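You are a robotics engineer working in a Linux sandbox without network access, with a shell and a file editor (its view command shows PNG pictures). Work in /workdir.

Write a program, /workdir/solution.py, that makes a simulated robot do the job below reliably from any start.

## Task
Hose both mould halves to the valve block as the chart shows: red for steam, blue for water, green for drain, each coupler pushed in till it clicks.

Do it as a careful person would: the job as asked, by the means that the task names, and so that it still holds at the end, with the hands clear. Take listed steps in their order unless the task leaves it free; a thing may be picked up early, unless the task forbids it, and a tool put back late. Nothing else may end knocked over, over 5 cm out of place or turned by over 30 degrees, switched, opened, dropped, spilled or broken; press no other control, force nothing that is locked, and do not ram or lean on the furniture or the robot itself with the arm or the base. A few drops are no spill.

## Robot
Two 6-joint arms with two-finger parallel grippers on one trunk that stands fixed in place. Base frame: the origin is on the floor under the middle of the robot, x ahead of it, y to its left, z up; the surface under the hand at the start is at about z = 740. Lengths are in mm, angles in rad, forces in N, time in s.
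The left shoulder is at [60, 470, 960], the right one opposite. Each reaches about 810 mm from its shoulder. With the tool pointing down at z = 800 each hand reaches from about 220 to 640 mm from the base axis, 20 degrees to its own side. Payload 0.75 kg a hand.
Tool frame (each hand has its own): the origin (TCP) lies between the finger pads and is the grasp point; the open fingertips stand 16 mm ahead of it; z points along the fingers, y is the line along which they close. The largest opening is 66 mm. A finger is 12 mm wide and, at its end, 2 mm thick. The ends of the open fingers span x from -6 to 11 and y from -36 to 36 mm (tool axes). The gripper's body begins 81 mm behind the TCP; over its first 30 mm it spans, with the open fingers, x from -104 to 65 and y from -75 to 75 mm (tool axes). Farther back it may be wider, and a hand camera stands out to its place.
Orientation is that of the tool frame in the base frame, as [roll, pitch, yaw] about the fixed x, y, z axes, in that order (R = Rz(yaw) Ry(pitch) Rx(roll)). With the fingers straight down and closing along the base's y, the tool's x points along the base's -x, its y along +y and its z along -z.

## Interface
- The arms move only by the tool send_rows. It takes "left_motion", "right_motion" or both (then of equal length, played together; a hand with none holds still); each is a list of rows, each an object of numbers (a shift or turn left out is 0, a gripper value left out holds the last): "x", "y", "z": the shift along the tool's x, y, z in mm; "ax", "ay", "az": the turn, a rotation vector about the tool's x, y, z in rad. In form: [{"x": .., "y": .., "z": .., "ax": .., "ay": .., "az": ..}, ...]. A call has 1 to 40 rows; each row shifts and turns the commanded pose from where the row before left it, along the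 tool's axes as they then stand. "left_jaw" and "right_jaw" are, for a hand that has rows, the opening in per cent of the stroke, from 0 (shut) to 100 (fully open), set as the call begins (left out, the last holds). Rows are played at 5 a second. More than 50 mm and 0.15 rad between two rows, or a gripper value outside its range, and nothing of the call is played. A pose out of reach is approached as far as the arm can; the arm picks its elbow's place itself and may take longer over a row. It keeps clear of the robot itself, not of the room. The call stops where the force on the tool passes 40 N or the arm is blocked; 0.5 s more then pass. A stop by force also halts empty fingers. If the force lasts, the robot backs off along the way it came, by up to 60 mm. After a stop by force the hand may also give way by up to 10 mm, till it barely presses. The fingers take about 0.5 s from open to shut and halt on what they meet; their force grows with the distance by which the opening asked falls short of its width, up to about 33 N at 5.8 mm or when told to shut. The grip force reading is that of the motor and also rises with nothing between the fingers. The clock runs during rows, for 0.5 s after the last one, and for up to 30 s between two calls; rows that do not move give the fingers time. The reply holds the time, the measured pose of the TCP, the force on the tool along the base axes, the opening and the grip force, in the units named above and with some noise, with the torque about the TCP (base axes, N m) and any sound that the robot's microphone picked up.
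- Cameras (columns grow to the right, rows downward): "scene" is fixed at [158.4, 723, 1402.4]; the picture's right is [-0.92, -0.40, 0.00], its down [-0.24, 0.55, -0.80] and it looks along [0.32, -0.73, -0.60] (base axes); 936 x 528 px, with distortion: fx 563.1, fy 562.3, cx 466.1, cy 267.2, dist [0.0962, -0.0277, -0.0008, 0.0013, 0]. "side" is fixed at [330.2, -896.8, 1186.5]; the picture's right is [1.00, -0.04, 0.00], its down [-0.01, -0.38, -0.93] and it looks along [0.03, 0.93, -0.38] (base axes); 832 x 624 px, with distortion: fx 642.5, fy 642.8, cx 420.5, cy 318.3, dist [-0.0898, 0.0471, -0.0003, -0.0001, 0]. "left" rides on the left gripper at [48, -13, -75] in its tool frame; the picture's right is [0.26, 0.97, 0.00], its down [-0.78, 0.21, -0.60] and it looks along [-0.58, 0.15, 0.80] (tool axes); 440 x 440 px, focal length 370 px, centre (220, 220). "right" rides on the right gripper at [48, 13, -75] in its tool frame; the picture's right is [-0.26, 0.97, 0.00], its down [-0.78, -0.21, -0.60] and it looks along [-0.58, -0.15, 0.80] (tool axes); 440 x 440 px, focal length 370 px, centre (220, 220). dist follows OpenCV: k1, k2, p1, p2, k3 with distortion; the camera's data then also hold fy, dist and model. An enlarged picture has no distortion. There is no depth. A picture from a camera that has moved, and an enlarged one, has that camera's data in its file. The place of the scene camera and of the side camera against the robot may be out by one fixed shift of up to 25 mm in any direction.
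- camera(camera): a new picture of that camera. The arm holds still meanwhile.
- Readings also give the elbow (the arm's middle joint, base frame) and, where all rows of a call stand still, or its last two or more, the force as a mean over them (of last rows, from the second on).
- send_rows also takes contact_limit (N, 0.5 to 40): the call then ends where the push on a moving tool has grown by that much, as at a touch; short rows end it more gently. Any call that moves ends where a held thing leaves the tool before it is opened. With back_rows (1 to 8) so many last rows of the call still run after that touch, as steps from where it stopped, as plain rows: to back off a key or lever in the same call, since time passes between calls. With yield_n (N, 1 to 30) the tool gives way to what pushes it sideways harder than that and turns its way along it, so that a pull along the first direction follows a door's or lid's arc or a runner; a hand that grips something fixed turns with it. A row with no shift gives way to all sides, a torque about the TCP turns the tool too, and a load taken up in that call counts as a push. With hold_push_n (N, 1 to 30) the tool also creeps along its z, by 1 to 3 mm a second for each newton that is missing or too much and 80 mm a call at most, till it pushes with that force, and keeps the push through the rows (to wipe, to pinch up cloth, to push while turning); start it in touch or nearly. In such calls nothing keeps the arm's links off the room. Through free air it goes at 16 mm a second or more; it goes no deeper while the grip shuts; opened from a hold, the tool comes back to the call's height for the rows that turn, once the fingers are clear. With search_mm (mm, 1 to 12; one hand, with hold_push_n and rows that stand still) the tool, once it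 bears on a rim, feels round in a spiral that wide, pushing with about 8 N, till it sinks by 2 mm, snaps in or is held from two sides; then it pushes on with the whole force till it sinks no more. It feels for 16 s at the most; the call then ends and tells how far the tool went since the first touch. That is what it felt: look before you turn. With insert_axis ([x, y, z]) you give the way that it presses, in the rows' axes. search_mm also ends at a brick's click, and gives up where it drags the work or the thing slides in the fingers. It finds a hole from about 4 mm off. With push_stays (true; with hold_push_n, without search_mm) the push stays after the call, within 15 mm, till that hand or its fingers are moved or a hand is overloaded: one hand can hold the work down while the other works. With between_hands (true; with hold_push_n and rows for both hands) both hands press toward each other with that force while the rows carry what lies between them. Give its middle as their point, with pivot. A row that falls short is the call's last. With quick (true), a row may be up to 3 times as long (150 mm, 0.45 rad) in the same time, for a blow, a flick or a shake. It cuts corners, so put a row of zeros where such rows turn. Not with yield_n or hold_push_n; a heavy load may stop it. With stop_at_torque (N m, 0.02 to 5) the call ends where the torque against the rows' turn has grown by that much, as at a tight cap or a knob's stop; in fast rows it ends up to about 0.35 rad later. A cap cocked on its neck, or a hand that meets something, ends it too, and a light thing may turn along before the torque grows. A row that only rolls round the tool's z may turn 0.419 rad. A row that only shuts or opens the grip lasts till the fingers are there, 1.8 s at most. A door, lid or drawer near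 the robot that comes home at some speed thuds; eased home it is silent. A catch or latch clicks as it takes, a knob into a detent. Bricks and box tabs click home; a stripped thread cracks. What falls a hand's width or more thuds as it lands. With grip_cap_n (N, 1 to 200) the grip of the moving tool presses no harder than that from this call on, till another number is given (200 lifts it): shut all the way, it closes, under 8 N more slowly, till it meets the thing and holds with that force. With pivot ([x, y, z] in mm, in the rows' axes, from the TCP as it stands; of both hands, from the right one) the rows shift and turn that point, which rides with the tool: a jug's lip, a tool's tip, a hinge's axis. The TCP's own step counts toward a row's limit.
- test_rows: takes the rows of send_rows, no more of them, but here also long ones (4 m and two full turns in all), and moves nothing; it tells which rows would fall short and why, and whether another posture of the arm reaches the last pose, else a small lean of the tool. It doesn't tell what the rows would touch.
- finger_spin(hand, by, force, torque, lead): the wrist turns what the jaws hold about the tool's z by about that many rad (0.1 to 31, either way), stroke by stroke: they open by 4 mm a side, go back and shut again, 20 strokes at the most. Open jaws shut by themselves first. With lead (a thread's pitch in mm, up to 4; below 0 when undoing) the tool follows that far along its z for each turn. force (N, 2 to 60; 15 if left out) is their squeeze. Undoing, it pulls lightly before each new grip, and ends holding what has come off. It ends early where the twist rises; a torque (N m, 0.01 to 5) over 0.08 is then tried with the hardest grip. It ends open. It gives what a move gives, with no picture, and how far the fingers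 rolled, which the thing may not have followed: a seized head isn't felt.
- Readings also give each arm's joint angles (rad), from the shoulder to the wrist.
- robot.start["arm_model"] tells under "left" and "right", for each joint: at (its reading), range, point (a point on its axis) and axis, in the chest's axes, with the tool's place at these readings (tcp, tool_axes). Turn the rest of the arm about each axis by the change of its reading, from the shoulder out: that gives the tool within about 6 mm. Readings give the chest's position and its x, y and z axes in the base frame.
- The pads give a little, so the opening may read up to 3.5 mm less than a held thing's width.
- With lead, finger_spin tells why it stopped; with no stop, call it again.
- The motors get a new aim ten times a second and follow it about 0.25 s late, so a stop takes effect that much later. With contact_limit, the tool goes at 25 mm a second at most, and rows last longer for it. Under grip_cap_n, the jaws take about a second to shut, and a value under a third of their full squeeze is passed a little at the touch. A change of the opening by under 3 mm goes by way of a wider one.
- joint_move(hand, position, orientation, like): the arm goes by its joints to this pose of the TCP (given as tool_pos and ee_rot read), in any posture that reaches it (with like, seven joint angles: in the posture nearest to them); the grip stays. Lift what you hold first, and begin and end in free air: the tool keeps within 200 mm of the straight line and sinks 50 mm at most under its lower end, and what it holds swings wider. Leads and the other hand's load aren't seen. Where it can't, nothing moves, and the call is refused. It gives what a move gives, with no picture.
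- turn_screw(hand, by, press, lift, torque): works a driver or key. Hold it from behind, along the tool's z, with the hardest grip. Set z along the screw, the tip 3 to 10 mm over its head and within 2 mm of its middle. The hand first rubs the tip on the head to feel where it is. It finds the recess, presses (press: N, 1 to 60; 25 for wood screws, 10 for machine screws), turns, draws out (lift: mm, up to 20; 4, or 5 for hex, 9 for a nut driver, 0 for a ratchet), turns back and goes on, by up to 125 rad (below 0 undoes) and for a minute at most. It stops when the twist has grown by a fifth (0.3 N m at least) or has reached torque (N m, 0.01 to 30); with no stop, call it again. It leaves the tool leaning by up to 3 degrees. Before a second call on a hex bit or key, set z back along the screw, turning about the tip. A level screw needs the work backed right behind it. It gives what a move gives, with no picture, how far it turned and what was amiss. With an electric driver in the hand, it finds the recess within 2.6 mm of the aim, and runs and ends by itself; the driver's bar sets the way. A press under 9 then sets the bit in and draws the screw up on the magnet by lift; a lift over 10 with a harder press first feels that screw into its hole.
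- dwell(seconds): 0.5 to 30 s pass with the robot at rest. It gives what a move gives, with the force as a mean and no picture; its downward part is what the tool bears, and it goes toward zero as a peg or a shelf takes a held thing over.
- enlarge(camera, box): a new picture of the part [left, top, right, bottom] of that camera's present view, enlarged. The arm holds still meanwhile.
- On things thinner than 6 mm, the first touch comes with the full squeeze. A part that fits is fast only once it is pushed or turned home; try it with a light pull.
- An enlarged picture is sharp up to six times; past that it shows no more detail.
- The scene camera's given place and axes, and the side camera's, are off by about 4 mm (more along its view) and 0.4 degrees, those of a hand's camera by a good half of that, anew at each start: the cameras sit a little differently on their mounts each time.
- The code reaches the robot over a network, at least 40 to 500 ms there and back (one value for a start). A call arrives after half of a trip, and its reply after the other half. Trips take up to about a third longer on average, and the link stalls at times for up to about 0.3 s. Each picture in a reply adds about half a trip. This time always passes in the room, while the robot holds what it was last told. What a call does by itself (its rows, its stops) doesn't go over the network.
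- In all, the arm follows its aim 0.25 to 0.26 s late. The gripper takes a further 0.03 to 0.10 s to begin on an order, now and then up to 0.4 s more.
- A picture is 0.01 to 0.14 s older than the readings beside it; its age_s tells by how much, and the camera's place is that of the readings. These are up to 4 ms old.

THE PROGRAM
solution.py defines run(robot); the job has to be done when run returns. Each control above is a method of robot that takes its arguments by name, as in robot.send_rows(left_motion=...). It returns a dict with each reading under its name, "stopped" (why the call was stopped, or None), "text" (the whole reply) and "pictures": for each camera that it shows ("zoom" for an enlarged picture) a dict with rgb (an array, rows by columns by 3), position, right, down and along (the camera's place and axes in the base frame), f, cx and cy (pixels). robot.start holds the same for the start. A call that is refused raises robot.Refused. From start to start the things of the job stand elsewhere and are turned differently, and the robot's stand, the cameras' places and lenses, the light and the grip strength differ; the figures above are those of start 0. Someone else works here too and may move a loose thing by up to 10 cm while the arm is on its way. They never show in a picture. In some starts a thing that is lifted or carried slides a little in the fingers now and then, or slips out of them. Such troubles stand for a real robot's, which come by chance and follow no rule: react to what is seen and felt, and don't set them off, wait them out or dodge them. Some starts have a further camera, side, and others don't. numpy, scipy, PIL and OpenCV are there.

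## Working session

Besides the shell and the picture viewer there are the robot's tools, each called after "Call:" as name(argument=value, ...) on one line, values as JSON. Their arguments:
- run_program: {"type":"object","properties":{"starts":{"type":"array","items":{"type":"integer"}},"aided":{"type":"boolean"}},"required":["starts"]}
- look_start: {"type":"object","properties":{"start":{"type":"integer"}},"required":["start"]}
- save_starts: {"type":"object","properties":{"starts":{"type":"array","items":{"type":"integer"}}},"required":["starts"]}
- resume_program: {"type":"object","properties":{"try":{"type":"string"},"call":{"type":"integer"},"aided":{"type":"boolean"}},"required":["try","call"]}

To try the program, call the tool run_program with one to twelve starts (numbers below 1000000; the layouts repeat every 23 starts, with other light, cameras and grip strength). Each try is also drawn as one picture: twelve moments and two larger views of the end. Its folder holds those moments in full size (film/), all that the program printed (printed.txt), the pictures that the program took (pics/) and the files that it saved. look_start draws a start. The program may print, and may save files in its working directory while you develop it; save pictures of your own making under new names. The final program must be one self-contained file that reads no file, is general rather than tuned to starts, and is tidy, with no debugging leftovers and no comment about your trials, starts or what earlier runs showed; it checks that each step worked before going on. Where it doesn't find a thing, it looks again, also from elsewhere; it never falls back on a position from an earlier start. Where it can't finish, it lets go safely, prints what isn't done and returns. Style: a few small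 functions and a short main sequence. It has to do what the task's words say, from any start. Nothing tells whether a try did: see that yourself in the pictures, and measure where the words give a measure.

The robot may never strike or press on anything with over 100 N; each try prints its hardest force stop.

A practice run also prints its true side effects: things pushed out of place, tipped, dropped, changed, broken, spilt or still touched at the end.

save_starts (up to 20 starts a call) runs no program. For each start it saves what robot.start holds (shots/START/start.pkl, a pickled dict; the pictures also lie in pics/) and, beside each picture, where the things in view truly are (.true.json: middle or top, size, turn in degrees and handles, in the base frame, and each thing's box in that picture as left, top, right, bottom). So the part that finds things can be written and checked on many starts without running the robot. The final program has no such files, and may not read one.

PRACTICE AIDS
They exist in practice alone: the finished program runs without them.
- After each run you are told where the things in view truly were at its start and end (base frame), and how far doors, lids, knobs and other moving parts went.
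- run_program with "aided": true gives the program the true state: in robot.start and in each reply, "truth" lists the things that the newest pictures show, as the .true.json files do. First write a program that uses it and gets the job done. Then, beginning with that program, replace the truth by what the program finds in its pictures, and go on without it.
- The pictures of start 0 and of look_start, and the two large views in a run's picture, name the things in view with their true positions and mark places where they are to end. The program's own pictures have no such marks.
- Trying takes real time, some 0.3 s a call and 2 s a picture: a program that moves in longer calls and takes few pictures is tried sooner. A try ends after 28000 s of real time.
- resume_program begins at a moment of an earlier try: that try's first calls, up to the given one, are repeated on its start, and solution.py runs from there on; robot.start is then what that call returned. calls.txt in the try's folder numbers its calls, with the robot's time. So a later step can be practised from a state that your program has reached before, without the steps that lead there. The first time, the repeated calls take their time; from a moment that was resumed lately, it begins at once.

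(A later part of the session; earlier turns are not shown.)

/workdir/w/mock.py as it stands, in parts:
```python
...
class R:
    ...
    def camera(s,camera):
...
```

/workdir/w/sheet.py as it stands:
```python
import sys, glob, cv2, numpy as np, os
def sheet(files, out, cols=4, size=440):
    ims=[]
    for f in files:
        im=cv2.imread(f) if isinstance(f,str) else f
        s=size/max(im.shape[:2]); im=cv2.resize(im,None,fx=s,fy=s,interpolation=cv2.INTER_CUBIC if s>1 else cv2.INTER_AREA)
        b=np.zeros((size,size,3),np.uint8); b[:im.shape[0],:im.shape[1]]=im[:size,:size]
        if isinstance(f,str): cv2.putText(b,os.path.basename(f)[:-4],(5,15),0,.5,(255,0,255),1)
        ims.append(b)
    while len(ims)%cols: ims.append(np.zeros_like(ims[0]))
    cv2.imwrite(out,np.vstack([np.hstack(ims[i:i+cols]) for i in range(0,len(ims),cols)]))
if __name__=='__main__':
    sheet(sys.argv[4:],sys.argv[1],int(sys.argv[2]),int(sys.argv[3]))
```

```bash
cd /workdir && sed -n 1,420p src/c_skills.py
```

```text
# ---------------------------------------------------------------- looking

class Hose:
    """A hose, the ports it has still to go to (from left to right) and where its free couplers are expected."""

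    def __init__(self, ports, spot):
        self.colour, self.ports, self.open = PORT_COLOUR[ports[0]], ports, list(ports)
        self.name = '%s hose %s' % (COLOUR_NAMES[self.colour], 'AB'[ports[0] // 6])
        self.spot, self.failures = spot, 0
        self.picks = int(5 in ports or 6 in ports)     # tries at a coupler before the hose is laid out
        self.layings = 0                               # how often in a row it was laid out
        self.untouched = True

    @property
    def loose(self):
        return len(self.open) == 2

    @property
    def anchor(self):
        """The port of a half plugged hose."""
        return sum(self.ports) - self.open[0]


def move_both(arms, poses):
    rows = [arm.rows_to(arm.joints_for(T), 48.) for arm, T in zip(arms, poses)]
    count = min(40, max(map(len, rows)) + 1)
    motions = {arm.side + '_motion': (own + STILL * count)[:count] for arm, own in zip(arms, rows)}
    reply = arms[0].robot.send_rows(**motions)
    for arm in arms:
        arm.note(reply)
        if reply['stopped'] or 'out of reach' in reply['text']:
            arm.aim = arm.q


def park(arms):
    for arm in arms:
        if not arm.parked:
            arm.move(pose([300, 440 * arm.sign, 1000], hand_axes(direction(0))), jaw=66)
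            arm.parked = True


def make_room(row, arm):
    park(other for other in row.arms if other is not arm)


def look_at(row, arm, point, orientations, distance):
    """A picture of the point, with the first orientation of the hand that is well within reach."""
    ahead = mapped(arm.mount, distance * unit(np.array([0, -.22, 1])))
    poses = (pose(point - axes @ ahead, axes) for axes in orientations)
    make_room(row, arm)
    arm.move(min(poses, key=lambda T: strain(row, arm, T, 10)), jaw=66, after=1)
    return arm.look()


def survey(row):
    """Pictures from above along the whole bench, then of the ports from near and askew."""
    arms, views = row.arms, []

    def look_from(*stations):
        move_both(arms, [pose(p, hand_axes(direction(yaw), pitch, roll)) for p, yaw, pitch, roll in stations])
        for arm in arms:
            views.append(arm.look())
            row.add(views[-1])

    for x, pitch in ((320, 0), (370, .25), (260, 0)):
        for y in (100, 280, 460):
            look_from(([x, y, 1000], 0, pitch, 0), ([x, y - 520, 1000], 0, pitch, 0))
        row.layout = None
        seen = row.refit()
        log('first seen', len(seen))  #D
        if len(seen) >= 8:
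            break
    else:
        raise Trouble('the ports are not to be seen')
    for ports, yaw, pitch, roll in (((1, 10), .55, .15, 0), ((4, 10), -.5, .3, 0), ((1, 7), 0, .4, .3)):
        stations = []
        for arm, port in zip(arms, ports):
            heading = row.layout[2] + yaw * arm.sign
            stations.append((row.places[port] - 135 * direction(heading) + 85 * UP, heading, pitch, -roll * arm.sign))
        look_from(*stations)
    seen = row.refit()
    log('survey', sorted(seen), row.layout, *[np.r_[np.degrees(a.errors[:6]), a.errors[6:9]] for a in arms])  #D
    for view in views:
        view.place()
    return views


def free_couplers(row, view, level=AXIS_Z):
    for port in row.plugged:
        view.paint(row.places[port] - np.outer((5, 28), row.axes[port]), 12, UNSEEN)
    return [part for part in find_couplers(view, level) if row.intrusion(part.at[None]) < 5]


def laid_flat(view, part):
    """From afar the height is unsure, so the coupler is taken to lie on the table."""
    middle, tip = view.on_level(view.pixel(np.array([part.at, part.at + TIP * part.axis])), AXIS_Z)
    return part._replace(at=middle, axis=unit(tip - middle))


def find_hoses(row, views):
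    """Of the two hoses of each colour, the left one goes to mould A."""
    parts = [laid_flat(view, part) for view in views for part in free_couplers(row, view) if part.quality > .4]
    hoses = []
    for ports in HOSE_ORDER:
        side = np.sign(PORT_ALONG[ports[0]])
        places = np.array([part.at for part in parts if part.colour == PORT_COLOUR[ports[0]]]).reshape(-1, 3)
        out = side * row.local(places)[:, 1]
        if len(out) and (np.ptp(out) > 150 or out.max() > 0):
            spot = places[out > out.max() - 100].mean(0)
        else:
            spot = row.place(-100, 280 * side)
        hoses.append(Hose(ports, spot))
        log('hose', ports, spot)  #D
    return hoses


def overview(row, point, yaw):
    """A picture with the point just clear of the fingertips, as nearly from above as the reach allows."""
    arm = row.arms[int(point[1] < 0)]
    axes = (hand_axes(direction(.6 * bearing(point - arm.shoulder) + yaw), pitch) for pitch in np.arange(0, .6, .1))
    return look_at(row, arm, point, axes, 300)


# Where to look for a hose at first: shift ahead, shift to the left, turn of the hand.
NEARBY = ((0, 0, 0), (-30, 40, -.7), (-30, -40, .7), (-130, 0, 0))


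def search_places(row, hose):
    for ahead, left, yaw in NEARBY:
        yield hose.spot + [ahead, left, 0], yaw
    places = [row.place(*place) for place in grid((-90, -230), range(-480, 481, 160))]
    for place in sorted(places, key=lambda place: norm(place - hose.spot)):
        if hose.loose or norm(place - row.places[hose.anchor]) < 480:
            yield place, CHANCE.uniform(-.3, .3)


def belongs(row, hoses, hose, part):
    """Whether a free coupler can be this hose's rather than that of the other hose of its colour."""
    rival = min((norm(other.spot - part.at) for other in hoses
                 if other is not hose and other.colour == hose.colour and other.open), default=np.inf)
    if part.colour != hose.colour:
        return False
    if hose.loose:
        return rival > min(120, norm(hose.spot - part.at))
    return rival > norm(hose.spot - part.at) and norm(row.places[hose.anchor] - part.at) < 490


def look_for(row, hoses, hose):
    """The hose's free couplers, each with the clutter round it."""
    found = []
    for count, (point, yaw) in enumerate(search_places(row, hose)):
        view = overview(row, point, yaw)
        parts = [laid_flat(view, part) for part in free_couplers(row, view)]
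        keep(view, 'over', parts)  #D
        found += [(part, clutter(view, part, grasp_pose(part, .35, 0), 18))
                  for part in parts if belongs(row, hoses, hose, part)]
        found.sort(key=lambda pair: -pair[0].quality)
        found = [(part, mess) for k, (part, mess) in enumerate(found)
                 if all(norm(part.at - better.at) > 17 for better, _ in found[:k])]
        if sum(part.quality > .4 for part, _ in found) >= len(hose.open) or found and count >= 2:
            return found[:len(hose.open)]
    raise Trouble('no free coupler is to be seen')


# ---------------------------------------------------------------- planning

GRIP_ALONG = 4.                      # where the fingers take a coupler
JAW = 26.
HAND_CORNERS = np.vstack([grid((-104, -20, 65), (-70, 0, 70), [-81]), grid((-12, 12), (-28, 28), [-30]),
                          grid((-6, 6), (-14, 14), [14])])

Job = namedtuple('Job', 'cost arm part port pitch rolls direct')


def grasp_pose(part, pitch, roll, along=GRIP_ALONG):
    axes = hand_axes(part.axis, pitch, roll)
    T = pose(part.at + along * part.axis - 7 * axes[:, 2], axes)
    lowest = min((T @ [x, y, 16, 1])[2] for x in (-6, 6) for y in (-10, 10))
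    return backed(T, max(0, TABLE + .5 - lowest) / -axes[2, 2])


def offer_pose(held, place, axis, roll, gap):
    """The hand's pose that has the coupler on this axis, its tip `gap` short of the place."""
    left = unit(np.array([0, 1., 0]) - held.axis[1] * held.axis)
    coupler_axes = np.array([held.axis, left, np.cross(held.axis, left)])
    axes = turn(roll * axis) @ np.column_stack([axis, *across(axis)]) @ coupler_axes
    return pose(place - gap * axis - axes @ (held.at + TIP * held.axis), axes)


def strain(row, arm, T, margin=0):
    """By how much a pose is out of reach or runs the hand into the work or the robot's own stand."""
    crowding = 260 - .9 * max(0, T[2, 3] - 830) - backed(T, 120)[0, 3]
    return max(0, arm.stretch(T) - REACH + margin) + max(0, crowding + margin) + row.intrusion(mapped(T, HAND_CORNERS))


def offer_roll(row, arm, held, port, slack=0):
    """The least roll with which the arm can push the coupler home, or None."""
    for roll in (0, .15, -.15, .3, -.3, .45, -.45, .55, -.55):
        if strain(row, arm, offer_pose(held, row.places[port], row.axes[port], roll, -NIPPLE)) <= slack:
            return roll


def choose_ports(row, hose, found):
    """Coupler, port and cost. Left goes to left, and a hose is pulled rather than pushed along."""
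    if len(found) == 2:
        left = across(unit(found[0][0].axis + found[1][0].axis + .1 * row.axes[0]))[0]
        found = sorted(found, key=lambda pair: -pair[0].at @ left)
        return [(part, port, 3 * mess + side * (part.at - row.places[port])[1] / 100)
                for (part, mess), port, side in zip(found, hose.open, (1, -1))]
    part = found[0][0]
    return [(part, min(hose.open, key=lambda port: norm(row.places[port] - part.at)), 0)]


def plan(row, choices):
    """The easiest way to take one of the couplers, if possible so that it can go straight to its port."""
    jobs = []
    for part, port, cost in choices:
        for arm in row.arms:
            for pitch in (.35, .45, .25, .55, .15, 0, -.2, -.4):
                strains = {roll: strain(row, arm, grasp_pose(part, pitch, roll)) for roll in (0, .15, -.15, .3, -.3)}
                least = min(strains.values())
                rolls = [roll for roll in strains if strains[roll] == least]
                held = Part(part.colour, np.array([0, 0, 7.]), part.axis @ hand_axes(part.axis, pitch), 0)
                offer = offer_roll(row, arm, held, port) if pitch > 0 else None
                effort = (2 * abs(pitch - .35) + 2 * abs(rolls[0]) + least / 2 + (4 if offer is None else abs(offer))
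                          + abs(row.places[port][1] - arm.shoulder[1]) / 1000)
                jobs.append(Job(cost + effort, arm, part, port, pitch, rolls, offer is not None and least < 10))
    job = min(jobs, key=lambda job: job.cost)
    log('PLAN', job.arm.side, job.port, job.part, job.pitch, job.rolls, job.direct, job.cost)  #D
    return job


# ---------------------------------------------------------------- picking

def in_hand(arm, part):
    T = arm.hand
    return part._replace(at=(part.at - T[:3, 3]) @ T[:3, :3], axis=part.axis @ T[:3, :3])


def in_room(arm, held):
    T = arm.hand
    return held._replace(at=mapped(T, held.at), axis=T[:3, :3] @ held.axis)


def look_closely(row, arm, part):
    view = arm.look()
    parts = [p for p in free_couplers(row, view, part.at[2]) if p.colour == part.colour and norm(p.at - part.at) < 45]
    seen = min(parts, key=lambda p: norm(p.at - part.at) - 30 * p.quality, default=None)
    log('close', part, seen)  #D
    keep(view, 'close', [seen])  #D
    return view, seen


def hover(row, job):
    """Go above the coupler and look; plan anew while it lies otherwise than was thought."""
    for _ in range(3):
        T = grasp_pose(job.part, job.pitch, job.rolls[0])
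        if strain(row, job.arm, T) > 20:
            raise Trouble('the coupler is out of reach')
        make_room(row, job.arm)
        T = backed(T, 70)
        job.arm.move(*[shifted(T, 50 * UP)][:int(norm((T - job.arm.hand)[:2, 3]) > 120)], T, jaw=66, after=1)
        view, seen = look_closely(row, job.arm, job.part)
        if seen is None:
            break
        if norm(seen.at - job.part.at) < 15 and seen.axis @ job.part.axis > .95:
            return job._replace(part=seen), view
        job = plan(row, [(seen, job.port, 0)])
    raise Trouble('the coupler is not where it was')


def way_in(view, job, whim):
    """Roll and place of the grip, and a spot nearby where shut fingers can go down between the other hoses."""
    part = job.part
    roll, along = min(grid(job.rolls, (GRIP_ALONG, -2, 8)), key=lambda option: (
        clutter(view, part, grasp_pose(part, job.pitch, *option), 18)
        + .3 * abs(option[0]) + .01 * abs(option[1] - GRIP_ALONG) + whim()))
    T = backed(grasp_pose(part, job.pitch, roll, along), 22)
    entry = min(grid((0, -8, 8, -16, 16), np.arange(-32, 33, 4)) @ np.array([part.axis, across(part.axis)[0]]),
                key=lambda shift: clutter(view, part, shifted(T, shift), 8) + norm(shift) / 400 + whim() / 2)
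    log('way in', roll, along, entry, clutter(view, part, grasp_pose(part, job.pitch, roll, along), 18), clutter(view, part, T, 8), clutter(view, part, shifted(T, entry), 8))  #D
    return roll, along, entry


def take(row, job, view, whim):
    """Part the other hoses with the fingertips and shut them on the coupler."""
    arm, part = job.arm, job.part
    roll, along, entry = way_in(view, job, whim)
    above = backed(grasp_pose(part, job.pitch, roll, along), 22)
    arm.move(backed(shifted(above, entry), 30), jaw=2, after=1)
    arm.move(backed(shifted(above, entry), 10))
    arm.move(shifted(above, entry))
    if entry.any():
        arm.move(above)
    arm.grip(JAW)
    seen = look_closely(row, arm, part)[1]
    if seen and norm(seen.at - part.at) > 20:
        raise Trouble('the coupler was pushed aside')
    part = seen if seen and seen.quality > .3 else part
    T = grasp_pose(part, job.pitch, roll, along)
    arm.move(backed(T, 13))
    for jaw, by in ((JAW, 0), (21, 4), (JAW + 4, 8)):      # a finger that lands on another hose is worked off it
        arm.move(backed(T, -by), step=8, jaw=jaw, after=1, touching=True)
        short = (T - arm.hand)[:3, 3] @ T[:3, 2]
        if short < 2.5 or arm.force[2] > 18:
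            break
    if short > 6:
        raise Trouble('something is in the way of the fingers')
    if by and short < 1 or arm.force[2] > 18:
        arm.move(backed(T, max(0, short - 1)), touching=True)
    arm.grip(0)
    if not 14.5 < arm.width < 20.5:
        raise Trouble('the fingers closed on %.0f mm, which is no coupler' % arm.width)
    held = in_hand(arm, part)
    log('held', held)  #D
    arm.held = held._replace(at=held.at * [1, 0, 1], axis=unit(held.axis * [1, 0, 1]))


def draw_out(arm):
    """Draw the held coupler out from under other hoses and lift it."""
    clear = shifted(arm.hand, 6 * UP - 18 * in_room(arm, arm.held).axis)
    arm.move(clear, shifted(clear, 22 * UP), step=20, after=1)
    find_held(arm, arm.look())


def find_held(arm, view):
    """See how the coupler lies in the hand now, as it may slide or swing, and that no other hose is caught with it."""
    held = arm.held
    pivot = (PAD - held.at) @ held.axis
    swing, slide, sink = grid(np.arange(-.6, .61, .1), np.arange(-12, 13, 2), (-3, 0, 3)).T
    axes = Rotation.from_rotvec(swing[:, None] * [0, 1, 0]).apply(held.axis)
    at = held.at + pivot * held.axis + (slide - pivot)[:, None] * axes + sink[:, None] * UP
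    T = arm.hand
    guesses = in_room(arm, held), likeliest(view, held.colour, mapped(T, at), axes @ T[:3, :3].T)
    fits = (fit(view, coupler_outline, guess, 3, .15, .1, (3, 2, 1, .6)) for guess in guesses)
    part = max(fits, key=lambda p: p.quality)
    along, around = grid(np.arange(2, 19, 2), np.linspace(-.8, .8, 9)).T
    top = view.colours(view.pixel(surface(part.at, part.axis, view.eye, along, around, np.array([9.4]))[0]))
    covered = ~np.isin(top, (PLAIN, BRASS, held.colour))
    log('find held', in_hand(arm, part), 'was', held, 'covered', covered.mean(), guesses[1].quality)  #D
    keep(view, 'held', [part])  #D
    if covered.mean() > .15:
        raise Trouble('another hose is caught in the fingers')
    if part.quality < .25:
        raise Trouble('the coupler cannot be made out between the fingers')
    arm.held = in_hand(arm, part)
    along = (PAD - arm.held.at) @ arm.held.axis
    log('   grip', along, (arm.held.at + along * arm.held.axis)[2])  #D
    if not -11 < along < 13 or (arm.held.at + along * arm.held.axis)[2] > 15:
        raise Trouble('the coupler has slid in the fingers')


def carry(row, arm, goal):
    """Over the other hoses and clear of the face."""
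    high = [shifted(T, (TABLE + 110 - T[2, 3]) * UP + min(0, -70 - row.local(T[:3, 3])[0]) * row.axes[0])
            for T in (arm.hand, goal)]
    arm.pull(*high, goal, step=35)


def put_down(row, arm, hose, left, farthest):
    """Lay the coupler down facing the ports, on the way to this place along the row."""
    here = in_room(arm, arm.held).at * [1, 1, 0] + AXIS_Z * UP
    way = row.place(-100, left) - here
    for length in np.linspace(min(farthest, norm(way)), 0, 12):
        hose.spot = here + length * unit(way)
        T = offer_pose(arm.held, hose.spot + 12 * UP, row.axes[0], 0, -TIP)
        if strain(row, arm, T) == 0:
            break
    log('PUT DOWN', hose.spot)  #D
    if farthest > 60:
        carry(row, arm, T)
    else:
        arm.move(shifted(T, 20 * UP), T, step=20, touching=True)


def let_go(arm, jaw=30):
    """Open and rise; if something holds the hand back, try again to one side."""
    arm.held = None
    for aside in ([0, 0, 0], [-40, 0, 0], [0, 40, 0], [0, -80, 0]):
        T = backed(shifted(arm.hand, aside), 35)
        try:
            return arm.move(T, shifted(T, max(20, TABLE + 150 - T[2, 3]) * UP), jaw=jaw, before=2)
        except Trouble:
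            jaw = 66


# ---------------------------------------------------------------- laying a hose out

LEANS = sorted(grid(np.linspace(-.5, .5, 7), np.linspace(-.5, .5, 7), [0]), key=norm)

# A place to take a hose: the hand's pose, the traced hose round it and the length from there to the coupler.
Grip = namedtuple('Grip', 'cost view pose path length')
NO_GRIP = Grip(np.inf, None, None, None, 0)


def crossed(parts):
    """Whether the legs of a hose cross just behind its couplers."""
    gap = parts[-1].at - parts[0].at
    return norm(gap) < 70 and gap @ (parts[-1].axis - parts[0].axis) > .4 * norm(gap)


def hose_grips(row, view, hose, part, wanted):
    """The places where the hose behind this coupler might be taken."""
    path = trace(view, part)
    keep(view, 'hose', [part], path)  #D
    covered = ~np.isin(view.colours(view.pixel(path)), (part.colour, PLAIN, UNSEEN))
    along, aside = grid(np.arange(-8, 9, 2), np.arange(-18, 19, 2)).T
    for k in range(3, len(path) - 2):
        axis = unit(path[k - 2] - path[k + 2])
        seen = view.colours(view.pixel(path[k] + np.outer(along, axis) + np.outer(aside, across(axis)[0])))
        mess = (seen != part.colour)[abs(aside) < 3].mean() + (seen != PLAIN)[abs(aside) > 7].mean()
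        cost = (abs(k * PACE - wanted) / 100 + .4 * hose.loose * abs(axis @ unit(hose.spot - path[k]))
                + 5 * mess + 1.5 * covered[max(0, k - 6):k + 7].any() + 3 * row.cramped(path[k]))
        for way, pitch, roll in grid((1, -1)[:1 + hose.loose], (0, .25, -.25, .5, -.5), (0, .25, -.25)):
            T = backed(grasp_pose(Part(part.colour, path[k], way * axis, 0), pitch, roll, 0), 1)
            twist = abs(view.arm.twist(T))
            effort = .5 * abs(pitch) + 1.5 * abs(roll) + .05 * twist + 3 * max(0, twist - 2.8)
            yield Grip(cost + effort + strain(row, view.arm, T, 3) / 5, view, T, path[k - 2:k + 3], k * PACE)
```

```bash
cd /workdir && sed -n '421,$p' src/c_skills.py
```

```text
def choose_hose_grip(row, hose, parts):
    """A loose hose is taken in the middle of its bend, a half plugged one behind its free coupler."""
    wanted = HOSE_LENGTH / 2 if hose.loose else 50 + CHANCE.uniform(0, min(100, 20 * hose.failures))
    axis = unit(sum(part.axis for part in parts) + .01 * row.axes[0])
    point, goal = hose.spot - .65 * wanted * axis, row.place(-120, laying_place(row, hose))
    arm = min(row.arms, key=lambda arm: max(norm(point - arm.shoulder), norm(goal - arm.shoulder)))
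    forward = axis * np.sign(axis @ (point - arm.shoulder))
    view = look_at(row, arm, point, (hand_axes(forward, pitch) for pitch in np.arange(-.4, .6, .1)), 340)
    for port in row.plugged:           # no trace is to stray onto a plugged hose of the same colour
        if PORT_COLOUR[port] == hose.colour:
            view.paint(trace(view, row.coupler(port))[:14 if port in hose.ports else 24], 7, BRASS)
    grips = [grip for part in parts for grip in hose_grips(row, view, hose, part, wanted)]
    _g = min(grips, key=lambda grip: grip.cost, default=Grip(np.inf, arm, np.eye(4), 0, 0)); log('HOSE GRIP', arm.side, _g.cost, _g.pose[:3, 3], _g.pose[:3, 2], float(_g.length))  #D
    return min(grips, key=lambda grip: grip.cost + CHANCE.uniform(0, .05 * hose.failures), default=NO_GRIP)


def laying_place(row, hose):
    """Where along the row to lay a hose: beyond the plugged ones, as far as its own plugged end allows."""
    left = row.outside(hose.ports[0])
    return left if hose.loose else np.clip(left, PORT_ALONG[hose.anchor] - 215, PORT_ALONG[hose.anchor] + 215)


def sight_hose(hose, grip):
    """The grip's pose set right by two near pictures, as the hose may hang in the air over others."""
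    arm, T, path = grip.view.arm, grip.pose, grip.path
    sight, lefts = grip.view.eye - path[2], across(unit(path[2:] - path[:-2]))[0]
    height, error = grid(np.arange(0, 65, 2), np.arange(-8, 9)).T
    shifts = np.outer(height, sight / sight[2]) + np.outer(error, lefts[1])
    aside = np.arange(-8.75, 9, .5)
    bands = shifts[:, None, None] + path[1:-1, None] + aside[:, None] * lefts[:, None]
    match = -(height + 3 * abs(error)) / 2000
    for side in (22, -22):
        arm.move(shifted(backed(T, 85), side * T[:3, 1]), jaw=JAW, after=1)
        view = arm.look()
        match += ((view.colours(view.pixel(bands)) == hose.colour) == (abs(aside) < 5)).mean((1, 2)) / 2
        _views = locals().get('_views', []) + [view]  #D
    best = match.argmax()
    log('sight hose', height[best], error[best], match[best])  #D
    for view in _views: keep(view, 'sight', [], bands[best][:, [8, 27]].reshape(-1, 3))  #D
    if match[best] < .7:
        raise Trouble('the hose is not where it was')
    return shifted(T, shifts[best] - min(height[best], 6) * UP)


def take_hose(arm, hose, T):
    arm.move(backed(T, 60), backed(T, 42))
    arm.move(backed(T, 25))
    arm.move(T, step=10, touching=True)
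    arm.grip(0)
    view = arm.look()
    seen = view.colours(view.pixel(mapped(arm.hand, grid((10, 14, 18), (-2, 0, 2), (8, 11)))))
    log('hose colour', (seen == hose.colour).mean(), np.isin(seen, list(COLOUR_NAMES)).mean())  #D
    keep(view, 'gripped', [], mapped(arm.hand, grid((10, 18), (-2, 2), (8, 11))))  #D
    if not 2.5 < arm.width < 12 or (seen == hose.colour).sum() < np.isin(seen, list(COLOUR_NAMES)).sum() / 2:
        raise Trouble('the fingers did not close on the hose')


def swing(row, hose, grip, point, yaw):
    """Take the held hose to a point, as far as a plugged end allows and leaning as the reach asks."""
    if not hose.loose:
        anchor = row.coupler(hose.anchor).at - TAIL * row.axes[hose.anchor]
        point = anchor + unit(point - anchor) * min(norm(point - anchor), .85 * (HOSE_LENGTH - grip.length))
    point, arm = np.maximum(point, [215, -np.inf, 0]), grip.view.arm
    poses = (pose(point, turn(lean) @ hand_axes(direction(yaw))) for lean in LEANS)
    arm.pull(min(poses, key=lambda T: strain(row, arm, T, 8)), step=25)
    if arm.width < 2:
        raise Trouble('the hose slipped out of the fingers')


def lay_out(row, hose, grip):
    """Lift the hose clear of the others and lay it down where it is free; returns whether it then lies ready.

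    The legs of a loose hose are set down side by side, and only then does the hand turn as it first was to them.
    """
    arm, start, left = grip.view.arm, sight_hose(hose, grip), laying_place(row, hose)
    near = min(grip.length, HOSE_LENGTH - grip.length)
    hang = HOSE_LENGTH - near if hose.loose else near
    yaw = bearing(-start[:3, 0])
    askew = np.clip(wrapped(yaw - bearing(hose.spot - start[:3, 3])), -2.2, 2.2) * hose.loose
    square = np.sign(askew) * np.pi / 2
    foot, top, reach = start[:3, 3] - (0 if hose.loose else 25) * row.axes[0], hang + 90, TAIL + .9 * near
    log('askew', askew)  #D
    try:
        take_hose(arm, hose, start)
        hose.spot = (hose.spot + foot) / 2 * [1, 1, 0] + AXIS_Z * UP
        for height in np.linspace(20, top + TABLE + 18 - foot[2], 4):
            swing(row, hose, grip, foot + height * UP, yaw)
        snap(arm)  #D
        hose.spot = row.place(-85, left)
        swing(row, hose, grip, row.place(-120, left) + top * UP, row.layout[2] + square)
        for angle, heading in ((1.2, square), (.8, square), (.4, (square + askew) / 2), (0, askew)):
            below = row.place(-85 - reach * np.cos(angle), left)
            swing(row, hose, grip, below + (22 + reach * np.sin(angle)) * UP, row.layout[2] + heading)
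        snap(arm)  #D
    except Trouble:
        if arm.width > 2 and arm.hand[2, 3] > TABLE + 80:
            arm.move(shifted(arm.hand, (TABLE + 80 - arm.hand[2, 3]) * UP), step=25, touching=True)
        raise
    finally:
        let_go(arm)
    return hang < HOSE_LENGTH / 2 + 50


# ---------------------------------------------------------------- seating

def tip_offset(arm, place, axis):
    """The held coupler's tip against a port: depth, to the left, upward."""
    part = in_room(arm, arm.held)
    offset = np.array([axis, *across(axis)]) @ (part.at + TIP * part.axis - place)
    log('   tip', offset, 'angle', np.degrees(np.array(across(axis)) @ part.axis))  #D
    return offset


def sight_port(view, colour, place, axis):
    disc = fit(view, disc_outline, Part(colour, place, axis, 0), .05, .002, .002, (4, 2, 1))
    log('port', disc.at - place, disc.quality)  #D
    return disc.at if disc.quality > .25 and norm(disc.at - place) < 5 else place


def press(arm, poses, force, point):
    """Go through these poses while the soft joints wind up to give the force at the point."""
    def windup(force):
        return arm.jacobian(arm.q).T @ np.r_[force, np.cross(point - poses[0][:3, 3], force)] / 1000 / STIFFNESS

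    ahead = arm.sag + arm.way * arm.drag * np.sign(force[0]) + windup(force)
    sideways = windup(np.cross(UP, unit(force)))
    relief = (np.clip(ahead[0], -.122, .122) - ahead[0]) / sideways[0]    # the first joint must not wind up too far
    ahead += relief * sideways
    log('PUSH', force[0], relief)  #D
    text = arm.send([row for T in poses for row in arm.rows_to(arm.joints_for(T) + ahead, 30.)])[0]
    if norm(force) > 24 and norm(arm.force) < 12:
        log('GAVE UP')  #D
        arm.drop_aim()
    return text


def relax(arm):
    return arm.send(arm.rows_to(arm.q, 45.))[0]


def shove(arm, place, axis, roll, force):
    """Push the held coupler into its port, with a slight twist to and fro where the force is moderate."""
    twists = .1 * np.sign(place[1] - arm.shoulder[1]) * np.array([0, 1, 1, 0] if 20 < force < 40 else [0])
    depth = max(tip_offset(arm, place, axis)[0], 8)
    poses = [offer_pose(arm.held, place, axis, roll + twist, -depth) for twist in twists]
    return press(arm, poses, force * axis, place)


def push_home(arm, place, axis, roll):
    """Push harder and harder till the latch clicks; without a click, a light pull decides."""
    heard = ''
    for force in (15, 22, 27, 32, 38, 44, 50):
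        heard += shove(arm, place, axis, roll, force)
        depth = tip_offset(arm, place, axis)[0]
        if 'snap' in heard or depth < 4 or depth > 20 or -axis @ arm.force > 35:
            break
    if 'snap' in heard:
        shove(arm, place, axis, roll, 22)
    heard += relax(arm)
    if 'snap' in heard or depth < 4:
        return 'snap' in heard
    press(arm, [arm.hand], -10 * axis, place)
    relax(arm)
    find_held(arm, arm.look())
    return tip_offset(arm, place, axis)[0] > 13


def seat(row, arm, port):
    """Line the held coupler up with its port by sight and push it in."""
    place, axis = row.places[port], row.axes[port]

    def roll():
        best = offer_roll(row, arm, arm.held, port, 4)
        if best is None:
            raise Trouble('the port is out of reach with this grip')
        return best

    carry(row, arm, offer_pose(arm.held, place, axis, roll(), 42))
    for nudge in ((0, 0), (0, 0), (0, 1.5), (1.5, -.8), (-1.5, -.8)):
        for gap in (30, 20):
            arm.pull(offer_pose(arm.held, place, axis, roll(), gap), after=int(gap == 20))
        view = arm.look()
        find_held(arm, view)
        aim, lean = sight_port(view, arm.held.colour, place, axis) + nudge @ np.array(across(axis)), roll()
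        for gap in (13, 7, 3, 2, 1):
            arm.move(offer_pose(arm.held, aim, axis, lean, gap))
            if norm(tip_offset(arm, aim, axis)[1:]) < .6 and gap <= 3:
                break
        arm.move(offer_pose(arm.held, aim, axis, lean, -5), step=4, touching=True)
        if push_home(arm, aim, axis, lean):
            return
        log('NO CLICK')  #D
        arm.move(offer_pose(arm.held, aim, axis, lean, 12), step=8)
    raise Trouble('the coupler does not click in')


Seat = namedtuple('Seat', 'part out')                  # a plugged coupler and how far it is from home
LOOSE_SEAT = 2.5


def bare(view, place):
    """Whether the hole of the port at this place is to be seen."""
    return any(norm(np.cross(unit(disc.at - view.eye), place - view.eye)) < 10 for disc in find_discs(view))


def standing_out(row, view, port):
    (colour, home, axis, _), place = row.coupler(port), row.places[port]
    along, aside = grid(np.arange(-4, 15), np.arange(-3, 4)).T
    at = home - np.outer(along, axis) + np.outer(aside, across(axis)[0])
    guess = likeliest(view, colour, at, np.tile(axis, (len(at), 1)))
    part = fit(view, coupler_outline, guess, .05, .01, .01, (3, 2, 1))
    out = (sight_port(view, colour, place, axis) - part.at) @ axis - (TIP - NIPPLE)
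    log('CHECK', port, out, (home - part.at) @ axis, guess.quality, part)  #D
    return Seat(part, out if part.quality > .3 else 0)


def push_again(row, port, part):
    """Take hold of a coupler that stands out of its port and push it the rest of the way."""
    job = plan(row, [(part, port, 0)])
    arm, T = job.arm, grasp_pose(part, job.pitch, job.rolls[0], 0)
    make_room(row, arm)
    try:
        arm.move(shifted(backed(T, 70), 50 * UP), backed(T, 70), backed(T, 45), jaw=JAW + 4)
        arm.move(backed(T, 25))
        arm.move(T, step=8, touching=True)
        arm.grip(0)
        if 14.5 < arm.width < 20.5:
            arm.held = in_hand(arm, part)
            for force in (22, 27):
                shove(arm, row.places[port], row.axes[port], job.rolls[0], force)
            relax(arm)
    finally:
        let_go(arm)
```

```bash
cd /workdir && ls runs | tail -15; cat src/x_exp.py; cat w/ev.py; python3 w/ev.py runs/022_start173* | cut -c1-1500
```

```text
021_start158
021_start159
021_start160
022_start145
022_start157
022_start158
022_start159
022_start160
022_start161
022_start167
022_start168
022_start173
022_start175
022_start179
022_start191

def run(robot):
    arm = Arm(robot, 'left')
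    park([arm])
    arm.move(pose([340, 300, 900], hand_axes(direction(0))), jaw=26, after=2)
    def ok(T):
        q = arm.joints_for(T); aim = arm.aim
        rows = arm.rows_to(arm.joints_for(shifted(T, 40 * UP + [100, 0, 0])), 48.)
        rows += arm.rows_to(q, 48.); arm.aim = aim
        r = robot.test_rows(left_motion=rows[:40])
        log(T[:3, 3], len(rows), r['text'])
        return 'every row is in reach' in r['text']
    for z, ys, yaws, leans, lo in ((757, (0, 120, 350, 470), (0, .8, -.8, 1.57, -1.57, 2.4), (0, .25, .5), 170), (830, (200, 470), (0, 1.57), (0, .4), 100), (960, (200, 470), (0, 1.57), (0, .4), 100)):
      for y in ys:
        for yaw in yaws:
            out = []
            for lean in leans:
                low, high = lo, 298
                for _ in range(5):
                    x = (low + high) / 2
                    axes = turn([0, lean, 0]) @ hand_axes(direction(yaw))
                    if ok(pose([x, y, z], axes)): high = x
                    else: low = x
                out.append(round(high))
            print(z, y, yaw, out)
# condensed events: python3 w/ev.py runs/015_start0
import sys,re
for d in sys.argv[1:]:
    out=[];pic=0;line=''
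    for l in open(d+'/log.txt'):
        l=l.rstrip()
        if l.startswith('PIC'):
            pic=int(l.split()[1])
        elif l.startswith('PLAN'):
            m=re.match(r'PLAN (\w)\w+ (\d+) .*> (\S+) \[(\S+?)[,\]].* (True|False)',l); line+=' %s%s@%d%s'%(m[1],m[2],pic,'' if m[5]=='True' else '(relay)')
        elif l.startswith('HOSE GRIP'): line+='L'+l.split()[-1][:-3]
        elif l.startswith('sight hose') and int(l.split()[2])>6: line+='^'+l.split()[2]
        elif l.startswith('RESYNC'): line+='R'
        elif l.startswith('GAVE'): line+='G'
        elif l.startswith('POSTP'): line+='(later);'
        elif l.startswith('AGAIN'): line+=' AGAIN'+l.split()[1]
        elif l.startswith('BARE'): line+=' BARE'+l.split()[1]
        elif l.startswith('way in') and not re.search(r'\[-?0\. +-?0\. +-?0\.\]',l): line+='~'
        elif l.startswith('PUSH'): line+='p' if '-10' not in l[:9] else '<'
        elif 'snap' in l: line+='!'
        elif l.startswith('NO CLICK'): line+='N'
        elif l.startswith('PUT'): line+='_'
        elif l.startswith('DONE'): line+=' ok;'
        elif l.startswith('FAILED'): line+=' X(%s);'%re.sub(r'^FAILED \[.*?\] ','',l).replace('the ','').replace('coupler ','')[:14]
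        if 'passed its limit' in l and l[1]==' ': line+='F'
        if 'heard: pop' in l: line+='POP'
        if 'out of reach,' in l: line+='O'
        if 'blocked' in l: line+='B'
    print(d[5:],line)
022_start173  r6@1(relay)_ l6@6pp!p ok; r9@11ppp!p ok; r10@18L217 r7@26~pp!p ok; r10@32~ X(something is i); r10@37~pp!p ok; l8@42L21(later); l5@45pp!p ok; l2@50pp!p ok; l1@57L196 l4@65ppp!p ok; l1@70pppp!p ok; l0@75L210 l3@83~pp!p ok; l0@88~ppppp<Npppp!p ok; l8@95L0 X(something is i); l8@100L0~pp!p ok;FR X(a move was sto);FR X(a move was sto);FR X(a move was sto);FR X(a move was sto);FR X(a move was sto);FR X(a move was sto);FR X(a move was sto);FR X(a move was sto);FR X(a move was sto);FR X(a move was sto);FR X(a move was sto);FR X(a move was sto);POP
```

```bash
cd /workdir && d=$(ls -d runs/022_start173*); ls $d | head -120 | tr '\n' ' '; grep -n "DONE 8" $d/log.txt; n=$(grep -n "DONE 8" $d/log.txt | head -1 | cut -d: -f1); sed -n "$((n-12)),$((n+30))p" $d/log.txt | cut -c1-260
```

```text
calls.txt film film.png k001_over.jpg k002_close.jpg k003_close.jpg k004_held.jpg k005_over.jpg k006_over.jpg k007_close.jpg k008_close.jpg k009_held.jpg k010_held.jpg k011_over.jpg k012_close.jpg k013_close.jpg k014_held.jpg k015_held.jpg k016_over.jpg k017_over.jpg k018_over.jpg k019_hose.jpg k020_hose.jpg k021_sight.jpg k022_sight.jpg k023_gripped.jpg k024_scene.jpg k025_scene.jpg k026_over.jpg k027_close.jpg k028_close.jpg k029_held.jpg k030_held.jpg k031_over.jpg k032_over.jpg k033_close.jpg k034_close.jpg k035_over.jpg k036_over.jpg k037_over.jpg k038_close.jpg k039_close.jpg k040_held.jpg k041_held.jpg k042_over.jpg k043_hose.jpg k044_hose.jpg k045_over.jpg k046_close.jpg k047_close.jpg k048_held.jpg k049_held.jpg k050_over.jpg k051_close.jpg k052_close.jpg k053_held.jpg k054_held.jpg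 k055_over.jpg k056_over.jpg k057_over.jpg k058_hose.jpg k059_hose.jpg k060_sight.jpg k061_sight.jpg k062_gripped.jpg k063_scene.jpg k064_scene.jpg k065_over.jpg k066_close.jpg k067_close.jpg k068_held.jpg k069_held.jpg k070_over.jpg k071_close.jpg k072_close.jpg k073_held.jpg k074_held.jpg k075_over.jpg k076_hose.jpg k077_hose.jpg k078_sight.jpg k079_sight.jpg k080_gripped.jpg k081_scene.jpg k082_scene.jpg k083_over.jpg k084_close.jpg k085_close.jpg k086_held.jpg k087_held.jpg k088_over.jpg k089_close.jpg k090_close.jpg k091_held.jpg k092_held.jpg k093_held.jpg k094_held.jpg k095_over.jpg k096_hose.jpg k097_hose.jpg k098_close.jpg k099_close.jpg k100_over.jpg k101_hose.jpg k102_hose.jpg k103_close.jpg k104_close.jpg k105_held.jpg k106_held.jpg log.txt moves.jsonl pics printed.txt solution.py 1168:DONE 8
   tip [ 3.67  0.27 -0.4 ] angle [0.1  0.16]
PUSH 15.00 -0.00
l t 765.60 at [540.9  15.5 790.9] lag [-70  -6  -9 -25 -24   3] F [-25.3  11.7   1.9] w 16.60
   tip [9.26 1.05 1.13] angle [-0.21  0.68]
   tip [9.26 1.05 1.13] angle [-0.21  0.68]
PUSH 22.00 -0.00
l t 767.20 at [548.2  15.6 790. ] lag [-93 -21   5 -49 -22  14] F [-22.9   5.5  -2.4] w 16.60 heard: snap
   tip [16.61  1.08  0.62] angle [-0.2   1.15]
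   tip [16.61  1.08  0.62] angle [-0.2   1.15]
PUSH 22.00 -0.00
l t 769.00 at [552.2  15.1 788.8] lag [-97 -16  -8 -49 -19  15] F [-26.9   7.9  -1.6] w 16.60
l t 770.20 at [552.6  14.6 788.6] lag [  1 -21  47  -4 -41   5] F [-18.   16.1   6.1] w 16.60
DONE 8
l t 772.30 at [542.4  26.  873.7] lag [ -1 -63  28   2 -30   4] F [  1.9  -2.7 -10.4] w 29.60
   off [  0.4   1.5 -16.3] [ 1.2  0.9 -0. ]
l t 773.80 at [505.2  52.1 851.8] lag [ 108 -464  422   11  241 -274] F [-5.5  5.8 -4.9] w 65.50 stopped in row 3 (left hand): the force on the tool passed its limit at 40 N (the readings are from after the stop); the commanded pose is now the measured one
RESYNC
   off [129.2 -50.2 -95.8] [-11.1  -8.6  21.7]
FAILED [11] a move was stopped
l t 775.30 at [486.1  78.9 838.6] lag [ 116 -382  285   19  225 -212] F [-7.   6.9 -4.3] w 65.50 stopped in row 4 (left hand): the force on the tool passed its limit at 40 N (the readings are from after the stop); the commanded pose is now the measured one
RESYNC
   off [ 110.1  -23.4 -109. ] [-5.3 -5.3 18.1]
FAILED [11] a move was stopped
l t 776.70 at [478.8  97.8 830. ] lag [ 126 -365  227   34  207 -195] F [-3.8  5.4 -4.2] w 65.90 stopped in row 3 (left hand): the force on the tool passed its limit at 40 N (the readings are from after the stop); the commanded pose is now the measured one
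RESYNC
   off [ 102.8   -4.6 -117.6] [-2.1 -3.9 17.5]
FAILED [11] a move was stopped
l t 778.00 at [476.5 110.  825.4] lag [ 139 -349  181   38  215 -191] F [-1.1  1.9 -5.6] w 65.90 stopped in row 3 (left hand): the force on the tool passed its limit at 43 N (the readings are from after the stop); the commanded pose is now the measured one
RESYNC
   off [ 100.5    7.7 -122.2] [-0.9 -3.3 17.8]
FAILED [11] a move was stopped
l t 779.40 at [475.2 116.1 824.8] lag [ 144 -338  158   44  217 -202] F [ 5.7 -3.3 -4. ] w 65.50 stopped in row 3 (left hand): the force on the tool passed its limit at 40 N (the readings are from after the stop); the commanded pose is now the measured one
RESYNC
   off [  99.3   13.7 -122.8] [-0.3 -3.2 18.6]
FAILED [11] a move was stopped
l t 780.70 at [473.3 124.9 823. ] lag [ 154 -336  147   44  197 -195] F [-1.   1.5 -5.7] w 65.50 stopped in row 3 (left hand): the force on the tool passed its limit at 46 N (the readings are from after the stop); the commanded pose is now the measured one
RESYNC
   off [  97.4   22.5 -124.6] [ 1.  -2.1 18.8]
FAILED [11] a move was stopped
l t 782.00 at [471.  128.2 820.6] lag [ 154 -329  126   47  205 -208] F [-0.2  0.7 -5.4] w 65.50 stopped in row 3 (left hand): the force on the tool passed its limit at 44 N (the readings are from after the stop); the commanded pose is now the measured one
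RESYNC
   off [  95.    25.8 -127. ] [ 1.4 -2.  19.5]
FAILED [11] a move was stopped
```

```bash
cd /workdir && grep -nE "77[0-9]\.[0-9]" runs/022_start173/calls.txt | cut -c1-200; cp solution.py w/solution_022_debug.py; cat > solution.py <<'EOF'
import cv2, numpy as np
def run(robot):
    for cam in ('scene', 'side', 'left'):
        try:
            p = robot.camera(camera=cam)['pictures'][cam]
            cv2.imwrite('x_%s.png' % cam, np.ascontiguousarray(p['rgb'][:, :, ::-1]))
        except robot.Refused as e:
            print(cam, e); continue
        if cam != 'left':
            r = np.array([520., 30, 830]) - p['position']
            u = p['cx'] + p['f'] * (r @ p['right']) / (r @ p['along']); v = p['cy'] + p['f'] * (r @ p['down']) / (r @ p['along'])
            z = robot.enlarge(camera=cam, box=[int(u - 110), int(v - 90), int(u + 110), int(v + 80)])['pictures']['zoom']
            cv2.imwrite('x_%s_zoom.png' % cam, np.ascontiguousarray(z['rgb'][:, :, ::-1]))
EOF
```

```text
510:510 770.2 s send_rows
511:511 772.3 s send_rows
512:512 773.8 s send_rows
513:513 775.3 s send_rows
514:514 776.7 s send_rows
515:515 778.0 s send_rows
516:516 779.4 s send_rows
```

Call:
resume_program(try="022_start173", call=511)

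```text
start 173: the program ran to its end; ended at 775 s after 5 calls; force stops 0; side effects: hs b drain hose is still touched; picture: runs/023_start173/film.png
truly, at the start (base frame, mm): green hose middle [387.0, 450.0, 745.0]; green coupler middle [469.0, 539.0, 749.0], turned -60.0 degrees; green coupler middle [505.0, 476.0, 749.0], turned -60.0 degrees; red hose middle [288.0, 322.0, 745.0]; red coupler middle [394.0, 378.0, 749.0], turned -80.0 degrees; red coupler middle [407.0, 307.0, 749.0], turned -80.0 degrees; blue hose middle [377.0, 130.0, 745.0]; blue coupler middle [415.0, 249.0, 749.0], turned -36.0 degrees; blue coupler middle [491.0, 182.0, 750.0], turned -48.0 degrees; green hose middle [436.0, 192.0, 764.0]; green coupler middle [519.0, 130.0, 750.0], turned 65.0 degrees; green coupler middle [506.0, 102.0, 751.0], turned 23.0 degrees; blue hose middle [279.0, -67.0, 745.0]; blue coupler middle [391.0, -22.0, 749.0], turned -86.0 degrees; blue coupler middle [397.0, -94.0, 749.0], turned -85.0 degrees; red hose middle [305.0, -262.0, 745.0]
truly, at the end (base frame, mm): green hose middle [449.0, 248.0, 763.0]; green coupler middle [556.0, 340.0, 780.0], turned -89.0 degrees; red hose middle [449.0, 343.0, 771.0]; red coupler middle [556.0, 440.0, 780.0], turned -88.0 degrees; red coupler middle [556.0, 249.0, 780.0], turned -92.0 degrees; blue hose middle [449.0, 296.0, 767.0]; blue coupler middle [556.0, 389.0, 780.0], turned -88.0 degrees; blue coupler middle [556.0, 203.0, 780.0], turned -91.0 degrees; green hose middle [495.0, 22.0, 879.0]; green coupler middle [556.0, 13.0, 781.0], turned 89.0 degrees; green coupler middle [544.0, 0.0, 801.0], turned 0.0 degrees; blue hose middle [451.0, -25.0, 768.0]; blue coupler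 middle [556.0, 58.0, 780.0], turned -88.0 degrees; blue coupler middle [556.0, -129.0, 780.0], turned -92.0 degrees; red hose middle [451.0, -4.0, 765.0]; red coupler middle [556.0, 103.0, 780.0], turned -88.0 degrees
```

```bash
cd /workdir && cp w/solution_022_debug.py solution.py; ls runs/023_start173; python3 w/sheet.py w/s.jpg 2 700 runs/023_start173/x_*zoom.png runs/023_start173/x_left.png
```

```text
calls.txt
film
film.png
pics
printed.txt
solution.py
x_left.png
x_scene.png
x_scene_zoom.png
x_side.png
x_side_zoom.png
```

View /workdir/w/s.jpg

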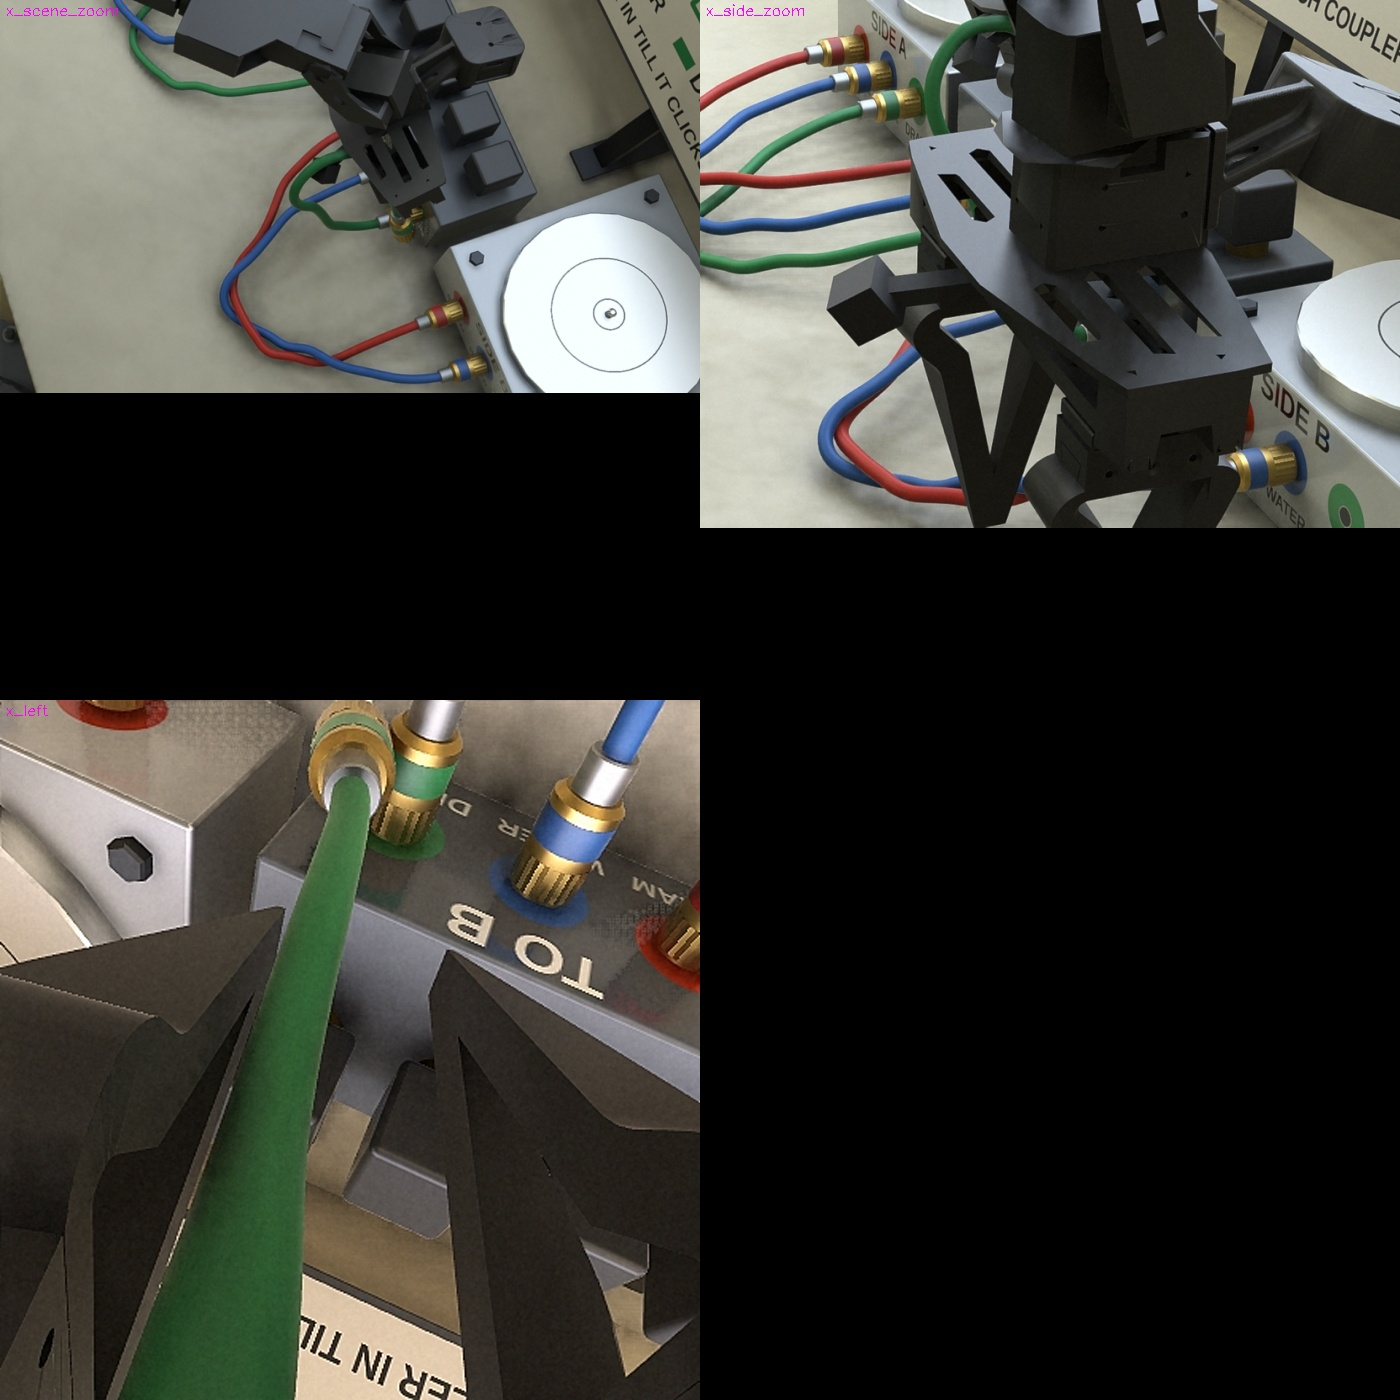

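```bash
cd /workdir && d=runs/022_start173; python3 w/sheet.py w/s.jpg 4 400 $d/k09[5-9]* $d/k10[0-6]*; grep -nE "PLAN|HOSE GRIP|STATE|held|way in" $d/log.txt | tail -16 | cut -c1-250
```

```text
1008:PIC 93 held
1018:find held <R [ 7.9  1.  11.1] [-0.94, 0.01, 0.34] q0.59> was <R [ 6.8  1.4 12.7] [-0.94, 0.02, 0.33] q0.38> covered 0.00 0.94
1019:PIC 94 held
1059:PLAN left 8 <G [471.1 118.2 749.5] [1.0, -0.02, 0.0] q0.72> 0.35 [0, 0.15, -0.15, 0.30, -0.30] True 1.97
1060:STATE 0 True [0.05, 0.19] [-96.56 -12.46 749.5 ] False 0
1067:HOSE GRIP right inf [0. 0. 0.] [0. 0. 1.] 0.00
1074:way in 0.00 4.00 [0. 0. 0.] 0.05 0.00 0.00
1097:PLAN left 8 <G [480.9 115.1 749.5] [1.0, -0.01, 0.0] q0.58> 0.35 [0, 0.15, -0.15, 0.30, -0.30] True 2.31
1098:STATE -1 True [0.03, 0.30] [-86.72 -15.55 749.5 ] False 0
1105:HOSE GRIP right inf [0. 0. 0.] [0. 0. 1.] 0.00
1112:way in 0.00 4.00 [0.03 4.   0.  ] 0.03 0.00 0.00
1129:held <G [5.3 3.5 8. ] [-0.94, 0.01, 0.35] q0.69>
1132:find held <G [ 3.2  1.2 10.1] [-0.95, 0.01, 0.3] q0.49> was <G [5.3 0.  8. ] [-0.94, 0.0, 0.35] q0.69> covered 0.00 0.81
1133:PIC 105 held
1141:find held <G [ 3.3  1.2 10.1] [-0.95, 0.01, 0.3] q0.56> was <G [ 3.2  1.2 10.1] [-0.95, 0.01, 0.3] q0.49> covered 0.00 0.91
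1142:PIC 106 held
```

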